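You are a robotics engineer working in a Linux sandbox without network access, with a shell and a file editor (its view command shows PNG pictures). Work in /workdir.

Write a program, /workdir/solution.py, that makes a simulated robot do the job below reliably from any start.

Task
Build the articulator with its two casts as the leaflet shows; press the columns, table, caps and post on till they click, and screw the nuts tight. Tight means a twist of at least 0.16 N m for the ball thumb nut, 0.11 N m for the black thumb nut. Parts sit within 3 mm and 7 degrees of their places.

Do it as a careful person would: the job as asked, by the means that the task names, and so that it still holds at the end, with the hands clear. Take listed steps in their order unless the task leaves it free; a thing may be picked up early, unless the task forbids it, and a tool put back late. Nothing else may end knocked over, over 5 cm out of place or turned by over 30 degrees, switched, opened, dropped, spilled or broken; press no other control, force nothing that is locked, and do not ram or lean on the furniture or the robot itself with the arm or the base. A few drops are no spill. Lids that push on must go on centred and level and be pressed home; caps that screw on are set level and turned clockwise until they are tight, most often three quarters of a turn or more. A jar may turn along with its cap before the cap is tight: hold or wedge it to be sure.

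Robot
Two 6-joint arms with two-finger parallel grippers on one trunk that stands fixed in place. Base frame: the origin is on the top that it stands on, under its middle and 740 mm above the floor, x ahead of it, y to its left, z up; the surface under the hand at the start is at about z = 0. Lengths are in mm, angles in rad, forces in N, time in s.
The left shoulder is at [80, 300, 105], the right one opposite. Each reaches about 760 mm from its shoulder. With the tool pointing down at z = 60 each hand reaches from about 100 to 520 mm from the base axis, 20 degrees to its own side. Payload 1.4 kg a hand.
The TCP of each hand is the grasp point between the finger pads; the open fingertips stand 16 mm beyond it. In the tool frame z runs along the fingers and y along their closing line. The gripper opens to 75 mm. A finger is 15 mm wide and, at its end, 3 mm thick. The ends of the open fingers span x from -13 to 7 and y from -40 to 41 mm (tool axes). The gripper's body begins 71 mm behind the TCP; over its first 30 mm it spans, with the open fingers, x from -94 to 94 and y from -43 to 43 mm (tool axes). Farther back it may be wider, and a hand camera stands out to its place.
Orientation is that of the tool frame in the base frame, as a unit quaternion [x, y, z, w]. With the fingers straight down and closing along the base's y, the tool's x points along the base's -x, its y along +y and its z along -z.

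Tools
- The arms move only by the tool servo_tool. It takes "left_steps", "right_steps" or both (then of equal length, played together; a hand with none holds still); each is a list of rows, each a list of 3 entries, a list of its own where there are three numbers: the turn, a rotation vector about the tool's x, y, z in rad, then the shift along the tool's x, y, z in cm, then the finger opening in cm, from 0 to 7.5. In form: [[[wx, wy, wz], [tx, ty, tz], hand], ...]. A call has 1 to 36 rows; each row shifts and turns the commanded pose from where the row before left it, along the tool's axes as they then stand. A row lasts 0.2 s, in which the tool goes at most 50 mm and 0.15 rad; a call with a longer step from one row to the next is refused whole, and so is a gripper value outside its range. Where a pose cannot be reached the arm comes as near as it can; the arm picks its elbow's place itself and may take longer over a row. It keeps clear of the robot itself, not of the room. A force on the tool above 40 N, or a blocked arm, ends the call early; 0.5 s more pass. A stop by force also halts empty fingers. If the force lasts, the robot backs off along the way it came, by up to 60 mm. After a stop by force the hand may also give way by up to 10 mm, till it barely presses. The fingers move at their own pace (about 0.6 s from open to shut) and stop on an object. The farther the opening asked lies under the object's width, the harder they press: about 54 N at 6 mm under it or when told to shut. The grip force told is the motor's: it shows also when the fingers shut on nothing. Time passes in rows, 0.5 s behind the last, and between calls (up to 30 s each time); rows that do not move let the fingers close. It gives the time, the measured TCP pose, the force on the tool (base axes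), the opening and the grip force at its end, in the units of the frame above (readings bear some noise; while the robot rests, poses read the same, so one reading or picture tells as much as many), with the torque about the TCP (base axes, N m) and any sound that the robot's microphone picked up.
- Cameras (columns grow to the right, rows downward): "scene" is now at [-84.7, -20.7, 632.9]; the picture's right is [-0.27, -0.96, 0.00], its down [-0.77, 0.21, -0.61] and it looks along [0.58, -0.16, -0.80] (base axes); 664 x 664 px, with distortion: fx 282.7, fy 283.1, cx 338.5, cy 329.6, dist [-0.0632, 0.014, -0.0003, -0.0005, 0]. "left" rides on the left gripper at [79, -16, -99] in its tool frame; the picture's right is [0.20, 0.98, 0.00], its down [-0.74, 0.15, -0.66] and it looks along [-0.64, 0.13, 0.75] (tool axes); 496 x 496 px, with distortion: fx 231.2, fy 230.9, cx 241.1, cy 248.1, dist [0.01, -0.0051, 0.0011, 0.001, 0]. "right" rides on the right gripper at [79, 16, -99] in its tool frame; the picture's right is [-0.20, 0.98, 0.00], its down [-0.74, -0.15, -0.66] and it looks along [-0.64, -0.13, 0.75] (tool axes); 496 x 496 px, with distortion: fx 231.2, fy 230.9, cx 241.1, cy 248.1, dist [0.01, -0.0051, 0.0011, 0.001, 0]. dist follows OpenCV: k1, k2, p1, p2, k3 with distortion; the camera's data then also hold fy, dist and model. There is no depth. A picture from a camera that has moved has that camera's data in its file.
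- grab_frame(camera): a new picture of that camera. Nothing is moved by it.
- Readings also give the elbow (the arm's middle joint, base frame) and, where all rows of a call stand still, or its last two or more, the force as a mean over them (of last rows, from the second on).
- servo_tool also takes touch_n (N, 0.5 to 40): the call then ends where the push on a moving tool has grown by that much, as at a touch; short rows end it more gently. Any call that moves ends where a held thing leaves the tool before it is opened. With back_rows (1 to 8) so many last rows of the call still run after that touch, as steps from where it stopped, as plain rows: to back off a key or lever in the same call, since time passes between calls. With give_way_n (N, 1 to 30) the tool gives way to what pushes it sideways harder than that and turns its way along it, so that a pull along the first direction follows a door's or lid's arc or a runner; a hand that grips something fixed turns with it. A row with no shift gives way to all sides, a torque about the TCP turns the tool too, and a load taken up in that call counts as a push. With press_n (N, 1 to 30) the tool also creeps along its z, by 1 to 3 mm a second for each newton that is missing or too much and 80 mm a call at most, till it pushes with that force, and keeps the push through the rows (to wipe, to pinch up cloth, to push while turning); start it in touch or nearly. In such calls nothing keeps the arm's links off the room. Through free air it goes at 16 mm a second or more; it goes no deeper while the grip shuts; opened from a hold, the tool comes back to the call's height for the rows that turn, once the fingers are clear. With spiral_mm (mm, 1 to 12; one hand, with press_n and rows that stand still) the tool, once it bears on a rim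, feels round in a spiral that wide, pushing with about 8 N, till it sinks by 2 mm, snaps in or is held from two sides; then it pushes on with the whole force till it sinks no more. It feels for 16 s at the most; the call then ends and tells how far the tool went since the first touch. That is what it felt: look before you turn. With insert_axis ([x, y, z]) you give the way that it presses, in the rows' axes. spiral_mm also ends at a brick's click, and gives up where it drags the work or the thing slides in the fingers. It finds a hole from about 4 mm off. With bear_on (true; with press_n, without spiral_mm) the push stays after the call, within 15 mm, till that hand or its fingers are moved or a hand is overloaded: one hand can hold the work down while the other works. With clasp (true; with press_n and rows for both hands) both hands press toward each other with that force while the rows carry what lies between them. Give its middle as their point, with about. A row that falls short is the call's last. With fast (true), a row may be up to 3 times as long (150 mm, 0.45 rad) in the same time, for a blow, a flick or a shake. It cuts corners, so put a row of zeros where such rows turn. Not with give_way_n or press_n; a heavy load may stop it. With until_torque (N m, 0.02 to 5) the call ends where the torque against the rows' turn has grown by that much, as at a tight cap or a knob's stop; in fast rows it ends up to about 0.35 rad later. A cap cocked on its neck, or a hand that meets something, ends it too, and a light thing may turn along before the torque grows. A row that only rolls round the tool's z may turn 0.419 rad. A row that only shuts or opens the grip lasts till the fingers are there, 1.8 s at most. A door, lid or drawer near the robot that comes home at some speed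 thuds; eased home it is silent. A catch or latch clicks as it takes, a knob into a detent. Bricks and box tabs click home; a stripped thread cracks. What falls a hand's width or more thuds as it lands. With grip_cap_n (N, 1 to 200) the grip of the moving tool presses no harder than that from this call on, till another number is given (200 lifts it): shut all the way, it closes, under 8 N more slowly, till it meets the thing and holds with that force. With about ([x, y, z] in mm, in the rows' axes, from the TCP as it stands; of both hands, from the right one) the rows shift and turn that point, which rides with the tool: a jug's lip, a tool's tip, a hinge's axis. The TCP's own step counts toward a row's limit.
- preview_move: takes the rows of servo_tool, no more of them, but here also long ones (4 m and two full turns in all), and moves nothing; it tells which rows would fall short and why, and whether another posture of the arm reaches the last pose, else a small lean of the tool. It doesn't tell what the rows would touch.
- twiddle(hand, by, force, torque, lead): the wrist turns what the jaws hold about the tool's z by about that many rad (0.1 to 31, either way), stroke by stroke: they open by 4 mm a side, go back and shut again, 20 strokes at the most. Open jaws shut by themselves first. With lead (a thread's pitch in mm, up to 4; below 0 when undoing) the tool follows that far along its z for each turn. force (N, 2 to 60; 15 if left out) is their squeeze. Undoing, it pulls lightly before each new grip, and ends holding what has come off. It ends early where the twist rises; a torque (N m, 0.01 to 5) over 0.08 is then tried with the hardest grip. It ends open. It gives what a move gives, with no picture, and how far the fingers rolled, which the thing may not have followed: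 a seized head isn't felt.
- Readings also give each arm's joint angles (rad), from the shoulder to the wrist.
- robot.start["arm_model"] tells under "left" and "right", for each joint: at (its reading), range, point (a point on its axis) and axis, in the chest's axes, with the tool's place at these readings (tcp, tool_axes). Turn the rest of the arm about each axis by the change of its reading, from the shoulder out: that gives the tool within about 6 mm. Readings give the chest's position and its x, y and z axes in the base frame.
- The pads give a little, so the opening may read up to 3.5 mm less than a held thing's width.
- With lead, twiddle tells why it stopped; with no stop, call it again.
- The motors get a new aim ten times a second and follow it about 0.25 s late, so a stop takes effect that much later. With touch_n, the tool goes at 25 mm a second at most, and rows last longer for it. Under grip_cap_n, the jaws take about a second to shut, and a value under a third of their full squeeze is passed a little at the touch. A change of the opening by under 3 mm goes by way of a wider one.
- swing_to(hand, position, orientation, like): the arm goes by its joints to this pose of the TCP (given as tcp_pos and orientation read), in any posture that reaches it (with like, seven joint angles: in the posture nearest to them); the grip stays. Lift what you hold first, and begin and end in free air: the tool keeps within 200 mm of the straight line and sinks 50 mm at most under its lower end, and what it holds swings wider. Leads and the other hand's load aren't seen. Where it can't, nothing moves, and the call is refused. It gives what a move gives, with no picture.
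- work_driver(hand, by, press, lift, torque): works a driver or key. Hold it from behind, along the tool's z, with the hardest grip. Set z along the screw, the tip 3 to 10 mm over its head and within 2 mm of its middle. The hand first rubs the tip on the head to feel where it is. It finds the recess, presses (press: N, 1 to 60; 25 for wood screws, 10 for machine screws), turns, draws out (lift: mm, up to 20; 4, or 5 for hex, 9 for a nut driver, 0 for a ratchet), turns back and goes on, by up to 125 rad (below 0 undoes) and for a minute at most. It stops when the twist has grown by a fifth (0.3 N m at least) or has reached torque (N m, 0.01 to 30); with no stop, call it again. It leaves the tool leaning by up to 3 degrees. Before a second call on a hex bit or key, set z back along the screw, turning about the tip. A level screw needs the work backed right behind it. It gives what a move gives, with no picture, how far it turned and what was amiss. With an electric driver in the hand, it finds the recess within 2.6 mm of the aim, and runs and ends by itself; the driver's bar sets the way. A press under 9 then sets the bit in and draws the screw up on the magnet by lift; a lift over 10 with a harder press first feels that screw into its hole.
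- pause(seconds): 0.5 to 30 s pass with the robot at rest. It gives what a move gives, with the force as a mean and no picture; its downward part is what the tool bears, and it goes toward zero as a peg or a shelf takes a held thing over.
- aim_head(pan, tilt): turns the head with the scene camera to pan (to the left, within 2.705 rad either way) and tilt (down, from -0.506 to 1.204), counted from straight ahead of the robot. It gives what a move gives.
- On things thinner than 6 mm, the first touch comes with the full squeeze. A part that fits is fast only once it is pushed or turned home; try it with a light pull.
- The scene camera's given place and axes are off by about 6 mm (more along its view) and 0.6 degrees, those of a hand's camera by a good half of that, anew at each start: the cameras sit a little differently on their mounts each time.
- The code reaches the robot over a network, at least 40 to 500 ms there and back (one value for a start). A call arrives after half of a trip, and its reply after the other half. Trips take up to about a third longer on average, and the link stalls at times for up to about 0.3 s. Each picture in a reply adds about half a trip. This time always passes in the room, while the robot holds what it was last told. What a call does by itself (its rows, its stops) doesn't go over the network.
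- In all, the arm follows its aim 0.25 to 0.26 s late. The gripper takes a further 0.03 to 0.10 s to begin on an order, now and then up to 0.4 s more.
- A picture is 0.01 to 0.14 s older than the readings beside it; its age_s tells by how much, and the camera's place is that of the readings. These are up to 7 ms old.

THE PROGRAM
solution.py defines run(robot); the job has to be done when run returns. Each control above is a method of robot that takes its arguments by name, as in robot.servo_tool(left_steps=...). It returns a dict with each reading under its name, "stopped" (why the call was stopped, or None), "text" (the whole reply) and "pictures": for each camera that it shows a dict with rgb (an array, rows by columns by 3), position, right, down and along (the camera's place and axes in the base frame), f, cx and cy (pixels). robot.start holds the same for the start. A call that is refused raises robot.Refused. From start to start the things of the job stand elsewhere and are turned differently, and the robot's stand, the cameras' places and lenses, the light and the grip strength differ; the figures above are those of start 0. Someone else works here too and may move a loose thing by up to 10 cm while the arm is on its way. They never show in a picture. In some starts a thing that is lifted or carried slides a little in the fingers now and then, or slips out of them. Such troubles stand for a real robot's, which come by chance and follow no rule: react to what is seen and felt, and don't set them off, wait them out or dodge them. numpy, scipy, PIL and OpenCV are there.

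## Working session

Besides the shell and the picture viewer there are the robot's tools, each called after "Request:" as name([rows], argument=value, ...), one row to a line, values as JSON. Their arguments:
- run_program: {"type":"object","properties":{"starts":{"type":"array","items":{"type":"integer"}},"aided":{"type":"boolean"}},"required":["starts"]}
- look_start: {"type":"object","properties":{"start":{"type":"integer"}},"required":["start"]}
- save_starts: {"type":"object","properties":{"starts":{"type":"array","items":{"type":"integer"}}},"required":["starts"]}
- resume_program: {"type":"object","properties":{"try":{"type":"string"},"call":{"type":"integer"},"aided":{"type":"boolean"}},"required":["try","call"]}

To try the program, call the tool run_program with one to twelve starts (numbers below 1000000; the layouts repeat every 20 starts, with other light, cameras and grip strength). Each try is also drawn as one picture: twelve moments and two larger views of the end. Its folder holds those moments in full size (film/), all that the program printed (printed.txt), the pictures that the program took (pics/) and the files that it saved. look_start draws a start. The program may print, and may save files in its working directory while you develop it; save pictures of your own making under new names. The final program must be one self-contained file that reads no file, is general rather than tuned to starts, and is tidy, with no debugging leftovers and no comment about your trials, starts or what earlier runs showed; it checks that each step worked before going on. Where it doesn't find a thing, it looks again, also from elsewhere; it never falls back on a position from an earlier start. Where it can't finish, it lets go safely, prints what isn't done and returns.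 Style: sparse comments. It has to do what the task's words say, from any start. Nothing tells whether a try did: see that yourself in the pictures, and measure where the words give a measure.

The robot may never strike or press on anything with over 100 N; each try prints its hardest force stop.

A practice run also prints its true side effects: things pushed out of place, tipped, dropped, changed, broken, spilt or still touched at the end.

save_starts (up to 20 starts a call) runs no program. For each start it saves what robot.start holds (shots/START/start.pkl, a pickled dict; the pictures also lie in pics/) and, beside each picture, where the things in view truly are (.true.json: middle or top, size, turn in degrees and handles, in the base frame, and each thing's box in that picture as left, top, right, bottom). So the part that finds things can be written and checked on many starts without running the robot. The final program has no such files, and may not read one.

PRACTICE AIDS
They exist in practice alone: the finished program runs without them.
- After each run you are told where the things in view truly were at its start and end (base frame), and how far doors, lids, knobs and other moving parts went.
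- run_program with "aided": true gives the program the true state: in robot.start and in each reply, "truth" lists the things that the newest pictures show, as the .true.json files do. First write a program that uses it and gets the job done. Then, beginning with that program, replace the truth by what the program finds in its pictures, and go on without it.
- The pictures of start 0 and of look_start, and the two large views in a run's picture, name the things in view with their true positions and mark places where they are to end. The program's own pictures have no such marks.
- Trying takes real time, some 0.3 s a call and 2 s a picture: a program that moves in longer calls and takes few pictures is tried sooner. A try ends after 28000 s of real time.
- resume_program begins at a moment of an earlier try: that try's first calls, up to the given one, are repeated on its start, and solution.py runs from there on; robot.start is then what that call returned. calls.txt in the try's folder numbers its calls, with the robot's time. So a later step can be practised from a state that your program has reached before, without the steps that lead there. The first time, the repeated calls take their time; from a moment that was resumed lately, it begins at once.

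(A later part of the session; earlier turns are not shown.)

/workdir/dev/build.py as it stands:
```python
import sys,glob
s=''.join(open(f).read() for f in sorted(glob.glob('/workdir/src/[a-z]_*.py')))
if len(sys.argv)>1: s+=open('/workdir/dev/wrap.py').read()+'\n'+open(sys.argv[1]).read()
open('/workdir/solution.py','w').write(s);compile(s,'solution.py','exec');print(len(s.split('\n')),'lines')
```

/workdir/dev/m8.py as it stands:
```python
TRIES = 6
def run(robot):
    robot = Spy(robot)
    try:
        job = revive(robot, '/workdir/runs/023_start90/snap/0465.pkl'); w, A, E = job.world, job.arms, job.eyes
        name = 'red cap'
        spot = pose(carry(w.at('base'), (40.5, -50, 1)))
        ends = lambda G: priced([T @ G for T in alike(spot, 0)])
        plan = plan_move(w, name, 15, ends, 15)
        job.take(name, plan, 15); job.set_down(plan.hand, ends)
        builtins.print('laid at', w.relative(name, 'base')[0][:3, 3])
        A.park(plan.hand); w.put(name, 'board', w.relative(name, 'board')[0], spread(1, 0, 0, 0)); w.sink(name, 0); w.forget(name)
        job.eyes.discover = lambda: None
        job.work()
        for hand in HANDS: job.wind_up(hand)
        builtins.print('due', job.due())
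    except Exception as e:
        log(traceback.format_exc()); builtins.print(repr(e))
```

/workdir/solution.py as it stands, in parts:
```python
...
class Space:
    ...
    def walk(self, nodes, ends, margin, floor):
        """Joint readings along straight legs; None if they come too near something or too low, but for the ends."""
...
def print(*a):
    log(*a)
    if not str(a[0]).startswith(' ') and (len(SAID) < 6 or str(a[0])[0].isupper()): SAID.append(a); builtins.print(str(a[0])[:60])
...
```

```bash
cd /workdir; sed -i 's/job.eyes.discover = lambda: None/Eyes.discover = lambda self: None/' dev/m8.py; python3 dev/build.py dev/m8.py; cat dev/wrap.py
```

```text
2434 lines


# ================================================================ DEV ONLY
import pickle, os, time, sys, traceback, builtins, glob
from PIL import Image, ImageDraw
np.set_printoptions(precision=2, suppress=True, linewidth=200)
def wrap(t): return (t + np.pi) % (2 * np.pi) - np.pi
LOG = open('log.txt', 'w', buffering=1)
def log(*a): builtins.print(*a, file=LOG)
SAID = []
def print(*a):
    log(*a)
    if not str(a[0]).startswith(' ') and (len(SAID) < 6 or str(a[0])[0].isupper()): SAID.append(a); builtins.print(str(a[0])[:60])
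def short(k):
    out = {}
    for a, v in k.items():
        if a.endswith('_steps'):
            out[a[0]] = f"{len(v)}rows {np.round(10 * np.sum([r[1] for r in v], 0), 1)} {np.round(np.sum([r[0] for r in v], 0), 2)} g{10 * v[-1][2]:.0f}"
        else: out[a] = np.round(v, 2).tolist() if isinstance(v, (list, float)) else v
    return ' '.join(f'{a}={v}' for a, v in out.items())
class Spy:
    def __init__(s, robot):
        s.r, s.start, s.Refused, s.n, s.f = robot, robot.start, robot.Refused, 0, open('calls.pkl', 'wb')
        pickle.dump(robot.start, s.f); s.t = 0
    def __getattr__(s, name):
        def call(**k):
            s.n += 1
            try: r = getattr(s.r, name)(**k)
            except s.Refused as e:
                log(s.n, name, short(k), 'REFUSED', e); pickle.dump((name, k, None), s.f); raise
            pickle.dump((name, k, dict(r)), s.f); s.f.flush()
            if name != 'grab_frame':
                s.t = r['time']
                h = k.get('hand') or ('left' if 'left_steps' in k else 'right')
                extra = [l[:60] for l in r['text'].split('\n') if l.strip() and not l.startswith(('left_', 'right_', 'chest', 'head', 'time')) and 'joints allow' not in l]
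                log(s.n, f"t{r['time']:.0f}", '' if name == 'servo_tool' else name, short(k), '->', r[h + '_tcp_pos'], 'F', r[h + '_force'], 'M', r[h + '_moment'], 'gap', r[h + '_finger_gap'], r[h + '_gripper_force'], *extra)
            return r
        return call
def overlay(view, S=2, gamma=.75, text=''):
    w = view.world; im = cv2.resize((255 * (view.picture.rgb / 255.) ** gamma).astype(np.uint8), None, fx=S, fy=S, interpolation=cv2.INTER_CUBIC)
    for n, (i, _, _) in (view.visible(w.things()) if w.things() else {}).items():
        e = view.edges(w.shape(n), w.relative(n, view.camera)[0], i)
        for p in (e.pixel + .5) * S - .5: cv2.circle(im, (int(round(p[0])), int(round(p[1]))), 0, (0, 255, 255), -1)
    im = Image.fromarray(im); im = im.rotate(180) if view.hand else im
    ImageDraw.Draw(im).text((5, im.height - 14), text, fill=(255, 255, 0))
    return im
_look = Eyes.look
def look(self, camera, *a, **k):
    t = time.process_time(); v = _look(self, camera, *a, **k); n = self.robot.n
    focus = [x for x in [*(a[0] if a else ()), self.arms.load.get(camera)] if x]
    log(n, 'LOOK', camera, f'{time.process_time() - t:.1f}s all {weighted(v.matches.values()):.2f}', {x: np.round(m, 2).tolist() for x, m in v.matches.items() if x in focus or not matched(m)})
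    os.makedirs('ov', exist_ok=True); overlay(v, text=f'{n} {camera} {focus}').save(f'ov/{n:04d}.jpg', quality=88)
    return v
Eyes.look = look
TRUE = {'base': (310, -85), 'red column': (420, 155), 'blue column': (420, 220), 'cross bar': (230, 55), 'left ball nut': (360, 155), 'right ball nut': (360, 220), 'incisal table': (300, 155), 'black nut': (405, -50),
 'left teal cap': (240, 160), 'right teal cap': (240, 220), 'red cap': (405, -110), 'post': (300, 220), 'green plate': (225, -200), 'lower cast': (230, -297), 'upper cast': (230, -394), 'wax bite': (327, 60), 'orange plate': (320, -240), 'upper frame': (430, -360),
 'left lock pin': (415, -170), 'right lock pin': (415, -210), 'incisal pin': (415, -250), 'rack': (415, -210)}
def prior(w):
    w.put('board', None, flat(305, -85, 8), spread(.3, .05, .0003, .001))
    for n, (x, y) in TRUE.items():
        w.put(n, None, flat(x, y, 8), spread(.5, .05, .04 if 'pin' in n else .001, .005)); w.attach(n, 'board')
def snapshot(job):
    shapes = {n: x.shape for n, x in job.world.nodes.items()}
    for x in job.world.nodes.values(): x.shape = None
    def plain(o): return {k: v for k, v in vars(o).items() if k not in ('robot', 'world', 'arms', 'eyes')}
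    w = dict(vars(job.world)); w['nodes'] = {n: vars(x) for n, x in w['nodes'].items()}; w['chains'] = {n: vars(x) for n, x in w['chains'].items()}
    os.makedirs('snap', exist_ok=True)
    pickle.dump((w, plain(job.arms), plain(job.eyes), plain(job), job.arms.robot.n), open(f'snap/{job.arms.robot.n:04d}.pkl', 'wb'))
    for n, x in job.world.nodes.items(): x.shape = shapes[n]
    log('SNAP', job.arms.robot.n)
def revive(robot, path):
    w, arms, eyes, rest, robot.n = pickle.load(open(path, 'rb'))
    def make(cls, d):
        o = cls.__new__(cls); vars(o).update(d); return o
    w['nodes'] = {n: make(Node, dict(d, shape=SHAPES.get(n))) for n, d in w['nodes'].items()}; w['chains'] = {n: make(Chain, d) for n, d in w['chains'].items()}; w['located'] = {}
    world = make(World, w); A = Arms(robot, world); vars(A).update(arms); E = Eyes(robot, world, A); vars(E).update(eyes)
    return make(Job, dict(rest, world=world, arms=A, eyes=E))
START = int(os.getcwd().rsplit('start', 1)[1]) if 'start' in os.getcwd() else -1
_add = Job.add
def add(self, name):
    log('ADD', name); snapshot(self)
    return _add(self, name)
Job.add = add
_plan = plan_move
def plan_move(world, name, *a, **k):
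    t = time.process_time(); p = _plan(world, name, *a, **k)
    log(f'  plan {time.process_time() - t:.1f}s', p and f"{p.hand} c{p.cost:.2f} grip{PARTS[name].grips.index(p.grip)} pitch {np.degrees(slant(p.grasp)):.0f} slant {np.degrees(slant(p.pose)):.0f} yaw {np.degrees(wrap(yaw_of(p.pose)+np.pi)):.0f}")
    return p
_find = Eyes.find
def find(self, view, names, *a):
    t = time.process_time(); was = self.missing(); _find(self, view, names, *a); w = self.world
    if was:
        log(f'  FIND {time.process_time() - t:.1f}s', {n: (np.round(w.relative(n, 'board')[0][:2, 3] + (305, -85)).astype(int).tolist(), round(np.degrees(tilt_of(w.at(n)))), np.round(view.matches.get(n, 0), 2).tolist()) for n in was if n not in self.missing()}, 'still', self.missing())
        overlay(view, text='find').save(f'ov/{self.robot.n:04d}f.jpg', quality=88)
Eyes.find = find
def state(job, n):
    w = job.world; B = w.relative('base', 'board')[0]
    print('  nut', w.nodes[n].local[:3, 3], 'base', B[:2, 3], np.degrees(yaw_of(B)).round(2))
```

Request:
resume_program(try="023_start90", call=465)

```text
start 90: the program ran to its end; ended at 997 s after 57 calls; force stops 0; side effects: none; picture: runs/025_start90/film.png
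truly, at the start (base frame, mm): cross bar middle [230.0, 55.0, 13.0], turned -90.0 degrees; green mounting plate middle [225.0, -200.0, 16.0], turned -90.0 degrees; yellow lower cast middle [230.0, -297.0, 28.0], turned -90.0 degrees; pink wax bite middle [327.0, 60.0, 14.0], turned -90.0 degrees; orange mounting plate middle [320.0, -240.0, 22.0], turned -90.0 degrees; upper frame middle [371.0, -360.0, 21.0], turned -90.0 degrees; yellow lock pin middle [415.0, -170.0, 37.0], turned -90.0 degrees; yellow lock pin middle [415.0, -210.0, 37.0], turned -90.0 degrees; incisal pin middle [415.0, -248.0, 73.0], turned -90.0 degrees; red column middle [420.0, 155.0, 51.0], turned -90.0 degrees; blue column middle [420.0, 220.0, 51.0], turned -90.0 degrees; ball thumb nut middle [360.0, 155.0, 24.0], turned -90.0 degrees; ball thumb nut middle [360.0, 220.0, 24.0], turned -90.0 degrees; incisal table middle [300.0, 155.0, 14.0], turned -90.0 degrees; black thumb nut middle [405.0, -50.0, 15.0], turned -90.0 degrees; teal condyle cap middle [240.0, 160.0, 14.0], turned -90.0 degrees
truly, at the end (base frame, mm): cross bar middle [310.0, -84.0, 99.0], turned -89.0 degrees; green mounting plate middle [250.0, -85.0, 34.0], turned -91.0 degrees; yellow lower cast middle [250.0, -85.0, 55.0], turned -91.0 degrees; pink wax bite middle [250.0, -85.0, 77.0], turned -92.0 degrees; blue upper cast middle [249.0, -85.0, 102.0], turned -93.0 degrees; orange mounting plate middle [249.0, -85.0, 132.0], turned -93.0 degrees; upper frame middle [252.0, -84.0, 139.0], turned -91.0 degrees; yellow lock pin middle [311.0, -57.0, 124.0], turned -31.0 degrees; yellow lock pin middle [310.0, -113.0, 124.0], turned -36.0 degrees; incisal pin middle [192.0, -85.0, 103.0], turned -44.0 degrees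; red column middle [310.0, -30.0, 69.0], turned -79.0 degrees; blue column middle [310.0, -140.0, 69.0], turned -136.0 degrees; ball thumb nut middle [310.0, -140.0, 120.0], turned -141.0 degrees; ball thumb nut middle [310.0, -30.0, 120.0], turned -152.0 degrees; incisal table middle [192.0, -85.0, 32.0], turned -142.0 degrees; black thumb nut middle [243.0, -84.0, 144.0], turned -164.0 degrees
laid at [ 39.76 -50.35  -6.72]
no free way for the left hand
no free way for the left hand
no free way for the left hand
no free way for the left hand
no click was heard from the red cap
due []
```

```bash
cd /workdir; cat runs/025_start90/log.txt | cut -c1-260
```

```text
  plan 1.7s left c2.16 grip0 pitch 32 slant 32 yaw 73
466 t861  r=15rows [ 131.  -238.4  -94.2] [0.62 0.09 1.56] g21 -> [311.1, -392.2, 215.8] F [2.7, -0.1, 3.3] M [-0.02, 0.04, 0.08] gap 21.3 0.1
467 t870  l=34rows [  16.  -287.3  292.4] [-0.2   0.11 -1.7 ] g32 -> [403.8, -104.0, 68.9] F [-8.2, 5.5, -2.5] M [-0.1, -0.03, -0.02] gap 31.7 0.0
468 LOOK left 0.2s all 0.87 {'wax bite': [0.46, 71.25, 0.2, 0.16, 0.0], 'upper cast': [0.58, 85.75, 0.67, 0.08, 0.0], 'left lock pin': [0.62, 52.0, 0.5, 0.12, 0.0], 'right lock pin': [0.54, 52.0, 0.63, 0.11, 0.0], 'red cap': [0.8, 144.87, 0.84, 1.0, 0.0]}
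469 t871  l=4rows [-17.2  -1.9  30.2] [ 0.  0. -0.] g32 -> [405.1, -105.9, 35.0] F [3.0, -1.9, 2.1] M [0.02, 0.06, 0.0] gap 31.7 0.1
470 LOOK left 0.3s all 0.94 {'red cap': [0.61, 179.26, 0.69, 1.0, 0.0]}
471 t873  l=2rows [-2.8 -1.4  4.4] [ 0.  0. -0.] g32 -> [406.1, -106.6, 30.7] F [-1.8, 0.1, 1.6] M [0.05, 0.04, -0.02] gap 31.7 0.2
472 t874  l=1rows [0. 0. 0.] [0. 0. 0.] g0 grip_cap_n=200 -> [406.5, -106.0, 29.7] F [-4.7, 3.4, 1.0] M [0.0, -0.01, 0.02] gap 16.4 51.8
473 t875  l=2rows [  7.    0.3 -12.6] [-0. -0.  0.] g0 -> [406.6, -105.1, 40.6] F [0.3, -0.6, -2.3] M [-0.04, -0.03, 0.02] gap 16.4 51.2
474 t876  l=4rows [39.7 40.2 15.9] [-0.12 -0.    0.2 ] g0 -> [354.5, -131.4, 51.3] F [-1.9, 2.4, -1.6] M [-0.02, 0.0, 0.02] gap 16.4 52.2
475 LOOK left 0.3s all 0.93 {'red cap': [0.96, 90.29, 0.56, 0.58, 0.0]}
476 t878  l=3rows [-3.   0.   6.2] [-0.    0.04  0.  ] g0 -> [353.8, -131.6, 45.6] F [0.4, 0.1, 1.5] M [0.1, 0.0, 0.06] gap 16.4 52.2
477 LOOK left 0.2s all 0.90 {'red cap': [1.0, 90.92, 0.5, 0.51, 0.0]}
478 t880  l=4rows [-2.6 -1.2 -1. ] [-0.    0.04 -0.  ] g0 -> [356.4, -130.3, 44.6] F [-0.9, 0.5, 2.1] M [0.1, -0.01, 0.05] gap 16.4 52.3
479 LOOK left 0.2s all 0.92 {'red cap': [1.0, 90.63, 0.6, 0.51, 0.0]}
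480 t881  l=5rows [-5.5  0.1  7.6] [-0.    0.01  0.  ] g0 touch_n=10 -> [356.4, -129.8, 34.7] F [-0.6, -0.9, 3.1] M [0.11, -0.01, 0.05] gap 16.4 51.5
481 t883  l=3rows [ 2.5  0.1 -4.5] [-0.  0. -0.] g25 -> [357.4, -129.5, 36.4] F [2.0, -2.1, -0.8] M [0.02, -0.06, 0.04] gap 25.4 0.2
482 LOOK left 0.2s all 0.91 {'green plate': [0.08, 35.48, 0.03, 0.06, 0.0], 'right lock pin': [0.31, 52.0, 0.89, 0.12, 0.0], 'red cap': [0.97, 169.06, 0.58, 1.0, 0.0]}
483 t890  l=31rows [ -60.4  302.7 -413.4] [-0.15 -0.63  1.21] g25 -> [311.1, 392.4, 216.4] F [3.1, 2.3, 4.2] M [-0.06, 0.04, -0.06] gap 25.4 0.0
484 t893  r=8rows [-32.5 256.4  90.4] [-0.13  0.37 -0.64] g75 -> [374.7, -147.6, 137.3] F [4.6, 2.0, 2.4] M [-0.03, 0.03, -0.05] gap 74.9 0.0
485 LOOK right 0.2s all 0.85 {'upper cast': [0.36, 88.0, 1.0, 0.08, 0.0]}
  FIND 1.3s {} still ['red cap']
486 t896  r=8rows [  59.2 -250.4  -93.5] [ 0.13 -0.37  0.64] g75 -> [308.3, -391.8, 218.0] F [4.2, -0.1, 3.4] M [-0.02, 0.02, -0.07] gap 74.9 0.0
487 LOOK scene 0.2s all 0.92 {}
  FIND 1.4s {} still ['red cap']
488 t901  r=9rows [-39.4 345.5  24. ] [-0.36  0.09 -0.75] g75 -> [342.5, -59.9, 222.0] F [2.8, 2.3, 2.6] M [0.01, 0.02, 0.09] gap 74.9 0.1
489 LOOK right 0.2s all 0.85 {'orange plate': [0.54, 51.89, 0.57, 0.07, 0.0]}
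  FIND 1.0s {} still ['red cap']
490 t904  r=7rows [  68.5 -154.5   63. ] [0.15 0.29 0.25] g75 -> [340.2, -225.5, 138.4] F [3.4, 0.6, 2.5] M [-0.01, 0.04, -0.02] gap 74.9 0.0
491 LOOK right 0.2s all 0.83 {'upper cast': [0.52, 139.6, 0.97, 0.13, 0.0]}
  FIND 1.3s {'red cap': ([351, -135], 0, [0.98, 124.7, 0.76, 1.0, 0.0])} still []
ADD red cap
SNAP 491
  plan 1.0s None
  plan 0.1s None
  plan 1.3s right c0.32 grip0 pitch 16 slant 16 yaw 0
  plan 1.0s None
  plan 1.1s None
  plan 1.4s left c1.29 grip0 pitch 32 slant 32 yaw 57
492 t914  r=6rows [  13.1 -171.1  -81.6] [ 0.1  -0.37  0.53] g75 -> [310.6, -392.9, 215.3] F [3.0, -1.2, 3.8] M [0.01, 0.03, -0.01] gap 74.9 0.0
no free way for the left hand
ADD red cap
SNAP 492
  plan 1.0s None
  plan 0.1s None
  plan 1.1s right c0.32 grip0 pitch 16 slant 16 yaw 45
  plan 1.0s None
  plan 1.1s None
  plan 1.3s left c1.57 grip0 pitch 32 slant 32 yaw 57
no free way for the left hand
ADD red cap
SNAP 492
  plan 1.0s None
  plan 0.1s None
  plan 1.1s right c0.32 grip0 pitch 16 slant 16 yaw 67
  plan 1.0s None
  plan 1.1s None
  plan 1.3s left c1.98 grip0 pitch 32 slant 32 yaw 57
no free way for the left hand
ADD red cap
SNAP 492
  plan 1.0s None
  plan 0.1s None
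  plan 1.2s right c0.32 grip0 pitch 16 slant 16 yaw 0
  plan 1.0s None
  plan 1.0s None
  plan 1.3s left c2.19 grip0 pitch 32 slant 32 yaw 57
no free way for the left hand
ADD red cap
SNAP 492
  plan 1.0s None
  plan 0.1s None
  plan 1.2s right c0.32 grip0 pitch 16 slant 16 yaw 0
  plan 1.0s None
  plan 1.1s None
  plan 1.3s left c2.59 grip0 pitch 40 slant 40 yaw 57
493 t951  l=34rows [ -23.7 -182.4  340.4] [-0.31  0.4  -1.7 ] g24 -> [358.5, -127.7, 67.1] F [-3.0, 2.6, 1.7] M [0.07, 0.04, 0.05] gap 23.9 0.0
494 LOOK left 0.2s all 0.77 {'base': [0.58, 571.34, 0.87, 0.33, 0.0], 'post': [0.4, 80.0, 0.47, 0.24, 0.0], 'right teal cap': [0.58, 131.98, 0.67, 0.28, 0.0], 'right lock pin': [0.3, 117.85, 0.55, 0.26, 0.0], 'red cap': [0.79, 145.38, 0.87, 1.0, 0.0]}
495 t953  l=4rows [-19.    0.4  27.8] [-0.01  0.01  0.01] g24 -> [356.1, -130.2, 34.5] F [-0.1, 0.3, 2.4] M [0.1, 0.03, 0.08] gap 23.9 0.0
496 LOOK left 0.3s all 0.90 {'right lock pin': [0.42, 48.0, 0.87, 0.11, 0.0], 'red cap': [0.61, 178.61, 0.66, 1.0, 0.0]}
497 t954  l=2rows [-2.4  0.3  4.5] [0. 0. 0.] g24 -> [355.7, -130.5, 29.8] F [1.3, -0.8, 4.3] M [0.39, -0.32, 0.16] gap 23.8 0.0
498 t955  l=1rows [0. 0. 0.] [0. 0. 0.] g0 grip_cap_n=200 -> [355.5, -130.5, 29.9] F [-3.4, 1.9, 2.2] M [0.32, -0.25, 0.06] gap 16.6 52.4
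499 t956  l=2rows [  9.3   0.3 -12. ] [-0.    0.    0.01] g0 -> [355.2, -129.3, 39.6] F [1.1, 0.7, -3.1] M [0.02, -0.02, 0.05] gap 16.6 51.7
500 t958  l=3rows [ 13.6   0.9 -17.3] [-0. -0. -0.] g0 -> [355.6, -128.8, 61.2] F [0.2, -0.7, -2.3] M [0.01, -0.08, -0.01] gap 16.6 52.1
501 t960  l=3rows [ 14.8   0.5 -18.3] [0. 0. 0.] g0 -> [356.3, -128.3, 85.4] F [0.5, 0.5, -3.2] M [0.0, -0.03, 0.04] gap 16.6 51.8
502 t968  l=36rows [ 200.4   83.5 -184.4] [0.03 0.02 0.17] g0 -> [200.0, -58.1, 257.2] F [0.0, 1.2, 1.7] M [0.13, -0.05, 0.09] gap 16.6 51.9
503 t969  l=2rows [-24.3  -7.8  39.8] [-0.12  0.02 -0.06] g0 -> [203.0, -72.8, 212.5] F [0.3, -1.4, 2.5] M [0.09, 0.0, 0.0] gap 16.6 51.3
504 LOOK left 0.2s all 0.90 {'red cap': [1.0, 112.43, 0.89, 0.59, 0.0]}
505 t971  l=4rows [-9.6 -0.7 12.1] [-0.    0.01 -0.  ] g0 -> [201.8, -74.3, 197.6] F [2.4, -1.5, 2.7] M [0.05, -0.01, -0.01] gap 16.6 52.1
506 LOOK left 0.2s all 0.90 {'right ball nut': [0.51, 60.05, 0.87, 0.25, 0.0], 'red cap': [0.98, 109.44, 0.85, 0.58, 0.0]}
507 t974  l=9rows [-13.4  -0.9  14.6] [ 0.    0.01 -0.  ] g0 touch_n=14 -> [201.0, -76.8, 182.6] F [3.7, -3.0, 3.2] M [0.05, -0.01, 0.02] gap 16.6 51.3
508 LOOK left 0.3s all 0.91 {'red cap': [0.97, 112.18, 0.83, 0.59, 0.0]}
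509 t976  l=5rows [-5.9 -1.   5.5] [ 0.    0.01 -0.  ] g0 -> [199.5, -78.1, 180.0] F [4.8, -0.3, 7.9] M [0.07, -0.02, 0.05] gap 16.6 51.7
510 t978  l=5rows [ 20.8   1.4 -14.2] [-0.    0.06  0.01] g26 -> [199.5, -78.8, 194.6] F [2.2, -0.5, -1.1] M [-0.11, 0.04, -0.02] gap 25.3 0.1
511 LOOK left 0.2s all 0.91 {'red cap': [0.9, 168.04, 0.83, 1.0, 0.0]}
no click was heard from the red cap
ADD red cap
SNAP 511
  plan 0.3s right c0.37 grip0 pitch 24 slant 20 yaw 59
512 t982  l=17rows [-287.8  267.4 -245.5] [-0.13 -1.05  0.82] g26 -> [313.8, 393.3, 215.1] F [3.9, 0.7, 2.5] M [-0.01, -0.04, 0.04] gap 25.3 0.1
513 t985  r=11rows [ 21.9 360.  -20.5] [-0.51  0.01 -1.31] g32 -> [194.1, -77.4, 221.9] F [0.5, 2.8, 1.3] M [0.02, 0.01, -0.05] gap 31.9 0.0
514 LOOK right 0.3s all 0.88 {'right ball nut': [0.59, 113.15, 0.71, 0.46, 0.0], 'incisal pin': [0.52, 147.51, 0.96, 0.47, 0.0], 'red cap': [0.96, 142.55, 0.89, 1.0, 0.0]}
515 t987  r=4rows [11.5 -0.  28.5] [0. 0. 0.] g32 -> [194.3, -80.6, 192.5] F [0.9, 3.1, 2.7] M [-0.05, -0.01, -0.04] gap 31.9 0.0
516 LOOK right 0.2s all 0.88 {'left ball nut': [0.5, 22.35, 0.79, 0.12, 0.0]}
517 t988  r=2rows [1.  0.4 5.6] [ 0. -0.  0.] g32 -> [194.5, -79.6, 186.8] F [0.1, 2.9, 2.9] M [-0.03, -0.02, 0.03] gap 31.9 0.0
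518 t989  r=1rows [0. 0. 0.] [0. 0. 0.] g0 grip_cap_n=200 -> [194.5, -79.6, 186.6] F [0.0, 2.8, 2.3] M [-0.06, 0.02, -0.01] gap 16.6 51.9
519 t992  r=9rows [ 7.3  0.1 16.3] [-0.01 -0.    0.  ] g0 -> [194.0, -79.1, 178.5] F [-4.8, -3.6, 28.1] M [-0.22, 0.07, -0.03] gap 16.6 51.8 heard: snap
520 t994  r=6rows [-11.4   0.3 -25.4] [ 0.   -0.03 -0.  ] g26 -> [194.5, -78.1, 196.6] F [-1.9, -2.4, -3.9] M [0.05, 0.01, -0.04] gap 25.7 0.1
521 LOOK right 0.3s all 0.87 {'incisal pin': [0.58, 178.42, 0.97, 0.5, 0.0], 'red cap': [0.96, 147.08, 0.83, 1.0, 0.0]}
522 t997  r=13rows [  10.9 -361.8  -24.5] [0.54 0.02 1.29] g26 -> [310.8, -391.6, 217.7] F [-0.7, 0.8, -0.3] M [-0.03, -0.02, -0.05] gap 25.7 0.0
```

View /workdir/runs/025_start90/film.png

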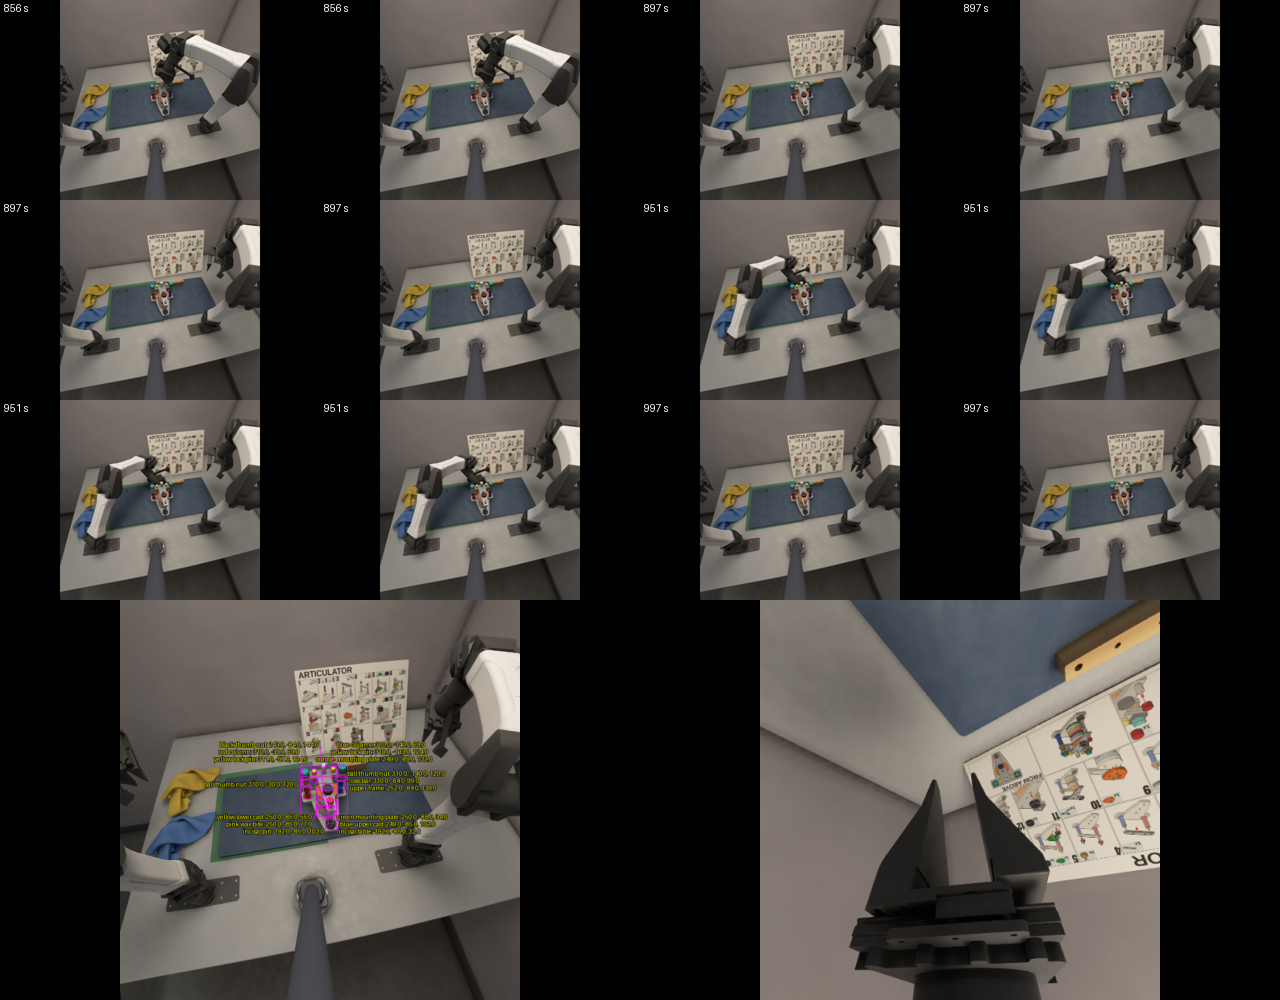

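```bash
cd /workdir; cat src/h_arms.py
```

```text
# ---------------------------------------------------------------- moving

DOWN = np.diag([-1., 1., -1.])
MAST = (np.zeros(3), np.array([-30., 0, 600]), 45)


class Trouble(Exception):
    """A step did not work."""


class Defeat(Exception):
    """The job cannot go on."""


def pointing(yaw, pitch):
    """Tool axes with the fingers pitched forward from straight down."""
    return rot(UP * yaw) @ rot((0, -pitch, 0)) @ DOWN


def above(world, hand, T, height, near=None, lean=1., room=.04):
    """The joint readings for a pose over T that leans forward as little as the arm needs; None out of reach."""
    pitch, side = 0., cross(unit((T[:3, 3] - world.chains[hand].point[0]) * (1, 1, 0)), UP)
    while pitch < lean:
        q = world.joints(hand, nudge(T, np.r_[height * UP, pitch * side]), near)
        if world.room(hand, q) > room:
            return q
        pitch += min(room + .003 - world.room(hand, q), .06)
    return None


def from_rod(points, rod):
    a, b, radius = rod
    share = np.clip((points - a) @ (b - a) / ((b - a) @ (b - a)), 0, 1)
    return np.linalg.norm(points - a - share[:, None] * (b - a), axis=1).min(initial=1e3) - radius


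class Space:
    """What a hand and its load have to keep clear of: the things, the robot, and all that lies behind the board."""
    FAR = 30.

    def __init__(self, world, hand, gap, load=None, without=(), alone=False):
        self.world, self.hand, self.stride = world, hand, 24 if load else 40
        self.bodies = [(hand_shape(hand, round(gap)), np.eye(4))]
        if load:
            self.bodies.append((world.shape(load), world.relative(load, hand)[0]))
        carried = [carry(T, shape.cloud[::3]) for shape, T in self.bodies[1:]]
        self.corners = np.concatenate(carried + [self.bodies[0][0].corners])
        names = dict.fromkeys(world.things() + world.family('base') * bool(world.nodes['base'].parent))
        self.things = [(world.shape(n), world.at(n)) for n in names if n not in ('board', load, *without)]
        self.cloud = np.concatenate([np.empty((0, 3))] + [carry(T, shape.cloud) for shape, T in self.things])
        self.sparse = self.cloud[thinned(self.cloud, 12)]
        other = HANDS[hand == 'left']
        limbs = world.rods(other) + [(*carry(world.at(other), [(0, 0, -30), (0, 0, -110)]), 100)]
        self.rods = [MAST, (*limbs[0][:2], 90)] + limbs * (not alone)
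        self.board = world.at('board') if world.known('board') else None

    def clearance(self, q):
        T, joints = self.world.tool(self.hand, q)
        corners = carry(T, self.corners)
        own = [(joints[0] - 60 * UP, joints[1], 55), (joints[1], joints[2], 53)]
        least = min([from_rod(corners, rod) for rod in self.rods + own]
                    + [from_rod(joints[3:5], rod) - 50 for rod in self.rods]
                    + [from_rod(self.sparse, (joints[3], joints[i], 50)) for i in (2, 4, 5)])
        if self.board is not None:
            local = carry(inv(self.board), np.r_[corners, joints[3:5] - (15, 0, 58)])
            ground = BOARD.low[2] * (abs(local[:, :2]) > BOARD.high[:2] + 4).any(1)
            least = min(least, (local[:, 2] - ground).min(), BACK - (local[:, 0] * np.sign(self.board[0, 0])).max())
        for shape, local in self.bodies:
            least = shape.distance(carry(inv(T @ local), self.cloud), min(least, self.FAR))
        for shape, place in self.things if least < 6 else ():
            least = shape.distance(carry(inv(place), corners), least)
        return least

    def walk(self, nodes, ends, margin, floor):
        """Joint readings along straight legs; None if they come too near something or too low, but for the ends."""
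        path, places = [(nodes[0], ends[0])], [self.world.tool(self.hand, q)[0][:3, 3] for q in (nodes[0], nodes[-1])]
        for a, b in zip(nodes, nodes[1:]):
            done = 0
            while done < 1:
                rate = self.world.chains[self.hand].forward(path[-1][0])[1] @ (b - a)
                step = np.clip(4 + 1.2 * path[-1][1], 6, self.stride)
                done = min(1, done + 1 / max(norm(rate[:3]) / step, norm(rate[3:]) / min(step / 120, .135), 1e-6))
                q = a + (b - a) * done
                here, clear = self.world.tool(self.hand, q)[0][:3, 3], self.clearance(q)
                needs = [min(end + .7 * norm(here - at), max(end, 0) + .15 * norm(here - at)) - 1
                         for end, at in zip(ends, places)]
                ramps = [at[2] - 3 + .7 * norm((here - at)[:2]) for at in places]
                if clear < min(margin, *needs) or here[2] < min(floor, *ramps):
                    return None
                path.append((q, clear))
        return [q for q, _ in path[1:]]

    def route(self, start, goal, unseen=0.):
        """A free way between two postures, also over unseen things so high: straight, else raised, else by chance."""
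        world, hand, chance = self.world, self.hand, np.random.default_rng(0)
        floor = unseen and unseen + 22 + self.corners[:, 2].max()
        ends, heights = [self.clearance(q) for q in (start, goal)], (0, 25, 50, 90, 140)
        out, back = ([[]] + [[above(world, hand, world.tool(hand, q)[0], h, q) for h in sorted({25, top})]
                             for top in heights[1:]] for q in (start, goal))
        plain, wild = [out[i] + back[k][::-1] for i, k in sorted(product(range(5), repeat=2), key=sum)], []
        for _ in range(60):
            jitter = [q + chance.normal(size=6) * (.15, .25, .25, .3, .1, .2) - .25 * np.eye(6)[1]
                      for q in (start, goal)]
            wild.append(out[chance.integers(2)] + jitter + back[chance.integers(2)])
        for ways, margin in ((plain, 14), (plain, 8), (wild, 8), (plain, 3), (wild, 3)):
            for vias in ways:
                within = all(world.room(hand, q) > .03 for q in vias)
                path = within and self.walk([start, *vias, goal], ends, margin, floor)
                if path:
                    return [start, *path]
        return None


class Arms:
    """Moves the hands to true poses, and keeps track of the commanded ones, of their loads and of what is heard."""

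    def __init__(self, robot, world):
        self.robot, self.world, self.aim, self.heard = robot, world, dict(world.read), []
        self.opening, self.load, self.fallen = dict.fromkeys(HANDS, 75.), dict.fromkeys(HANDS), set()

    def listen(self, reply):
        self.heard += re.findall('snap|click|pop|crack', str(reply.get('heard', '')))
        return reply

    def clicked(self):
        return self.heard[-1:] in (['snap'], ['click'])

    def play(self, hand, path, free=True, **options):
        """Runs rows through a list of joint readings and openings. In free air, later moves make up for the lag."""
        world, aim, rows, pace = self.world, self.aim[hand], [], 2 if options.get('fast') else 1
        for goal in path:
            if np.isscalar(goal):
                self.opening[hand] = float(np.clip(goal, 0, 75))
            T = aim if np.isscalar(goal) else world.chains[hand].forward(goal)[0]
            step, aim = (inv(aim) @ T).round(9), T
            count = int(max(norm(step[:3, 3]) / 49, norm(rotvec(step)) / .148) / pace) + 1
            turn, shift = rotvec(step) / count, step[:3, 3] / count / 10
            rows += [[turn.tolist(), (rot(-turn * k) @ shift).tolist(), self.opening[hand] / 10] for k in range(count)]
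        for i in range(0, len(rows), 36):
            reply = dict(self.listen(self.robot.servo_tool(**{hand + '_steps': rows[i:i + 36]}, **options)))
            world.sense(reply)
            if reply['stopped'] or 'out of reach' in reply['text']:
                break
        lag = between(aim, world.read[hand])
        short = 'out of reach' in reply['text'] or free and norm(lag[:3]) > 15
        reply['stopped'] = reply['stopped'] or ('out of reach' if short else '')
        if not reply['stopped']:
            lag *= .6 * free * 4 / max(norm(lag[:3]), 4)
        elif "on the row's line" in reply['stopped']:
            lag *= (0, 0, 1, 0, 0, 0)
        self.aim[hand] = nudge(aim, lag)
        if self.load[hand] and world.gap[hand] < 3:
            name, self.load[hand] = self.load[hand], None
            world.forget(name)
            self.fallen.add(name)
            raise Trouble(f'the {name} slipped out of the {hand} hand')
        return reply

    def line(self, hand, *goals, step=12., **options):
        """Goes in straight lines from the commanded pose through true poses; a number among them is a new opening."""
        world, path = self.world, []
        q = world.chains[hand].solve(self.aim[hand], world.q[hand])
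        q = world.q[hand] if q is None else q
        start = world.tool(hand, q)[0]
        for goal in goals:
            if np.isscalar(goal):
                path.append(goal)
                continue
            way = between(start, goal)
            count = int(max(norm(way[:3]), 130 * norm(way[3:])) / step) + 1
            for k in range(count):
                q = above(world, hand, nudge(start, way * (k + 1) / count), 0, q, .12, .005)
                if q is None:
                    raise Trouble(f'out of reach of the {hand} hand')
                path.append(q)
            start = goal
        return self.play(hand, path, **options)

    def lift(self, hand, height, *first):
        q = above(self.world, hand, self.world.at(hand), height, self.world.q[hand])
        if q is not None or first:
            self.line(hand, *first, self.world.at(hand) if q is None else self.world.tool(hand, q)[0], step=8)

    def travel(self, hand, goal, opening=None, unseen=0.):
        """Goes round whatever is in the way to the joint readings goal."""
        if goal is None:
            raise Trouble(f'out of reach of the {hand} hand')
        if opening is not None and not self.load[hand]:
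            self.opening[hand] = float(opening)
        for _ in range(3):
            space = Space(self.world, hand, max(self.world.gap[hand], self.opening[hand]), self.load[hand])
            path = space.route(self.world.q[hand], goal, unseen)
            if not path:
                if space.clearance(self.world.q[hand]) > 3 and not unseen:
                    break
                self.lift(hand, 25)
                continue
            stopped = self.play(hand, path[1:])['stopped']
            if not stopped:
                return
            if stopped != 'out of reach':
                passed = np.argmin([norm(q - self.world.q[hand]) for q in path])
                self.play(hand, path[max(passed - 1, 0)::-1][:3])
                raise Trouble(f'the {hand} hand is blocked')
        raise Trouble(f'no free way for the {hand} hand')

    def park(self, hand, unseen=0.):
        """Draws a hand back to its own side."""
        goal = np.array([-.35, -.15, 1.6, 1.3, np.pi / 2, 0])
        if abs(self.world.q[hand] - goal).max() > .1:
            self.travel(hand, goal, unseen=unseen)
```

```bash
cd /workdir; python3 dev/build.py; awk 'length>120' solution.py | wc -l; python3 -m pyflakes solution.py 2>&1 | head; grep -n '#' solution.py | cut -c1-170; grep -nE 'open\(|pickle|truth|import ' solution.py; python3 - <<'E'
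import re,ast,collections
s=open('/workdir/solution.py').read(); t=ast.parse(s)
names=[n.name for n in ast.walk(t) if isinstance(n,(ast.FunctionDef,ast.ClassDef))]
for n in t.body:
    if isinstance(n,ast.Assign):
        for x in ast.walk(n.targets[0]):
            if isinstance(x,ast.Name): names.append(x.id)
print([n for n in set(names) if len(re.findall(r'\b'+n+r'\b',s))<2])
E
```

```text
2317 lines
0
python3.13: No module named pyflakes
21:# ---------------------------------------------------------------- rigid motions
119:# ---------------------------------------------------------------- solid models
319:# ---------------------------------------------------------------- arm kinematics
330:        # The fifth joint's motor stands out along its axis.
377:# ---------------------------------------------------------------- pictures
379:# Redness, yellowness, their spreads and the limits of brightness, in the light that makes the board BOARD_COLOUR.
386:# The brightness beyond which a glossy colour may be paled by glare.
490:# ---------------------------------------------------------------- the kit and the hands
580:# A grip is its middle (x, y), the heights that the pads may cover, the closing direction (None: any) and the width.
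582:# A part sits at seat on another, meets it depth mm earlier, and looks the same in so many turns (0: round).
651:# Slices of a finger in the tool frame: z, its back in x, and its thickness.
673:# ---------------------------------------------------------------- the filter
889:# ---------------------------------------------------------------- fitting pictures
1108:# ---------------------------------------------------------------- finding missing things
1297:# ---------------------------------------------------------------- moving
1510:# ---------------------------------------------------------------- choosing grips
1517:# How much wider than a part the fingers open: as a rule, and where there is no room for that.
1638:# ---------------------------------------------------------------- looking
1836:# ---------------------------------------------------------------- the job
1840:# The tip of a held pin looks this much farther from the camera than it is.
1843:# How far aside and how tilted a part may look, by its kind of joint, and still be on its pegs.
1937:        # The fingers have centred the part and squared it to their pads.
7:import re
8:from collections import Counter, namedtuple
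9:from functools import cached_property, lru_cache
10:from itertools import product
12:import cv2
13:import numpy as np
14:from scipy.spatial import ConvexHull
15:from scipy.spatial.transform import Rotation
738:        """How far the joints are from their ends, both as read and in truth."""
[]
```

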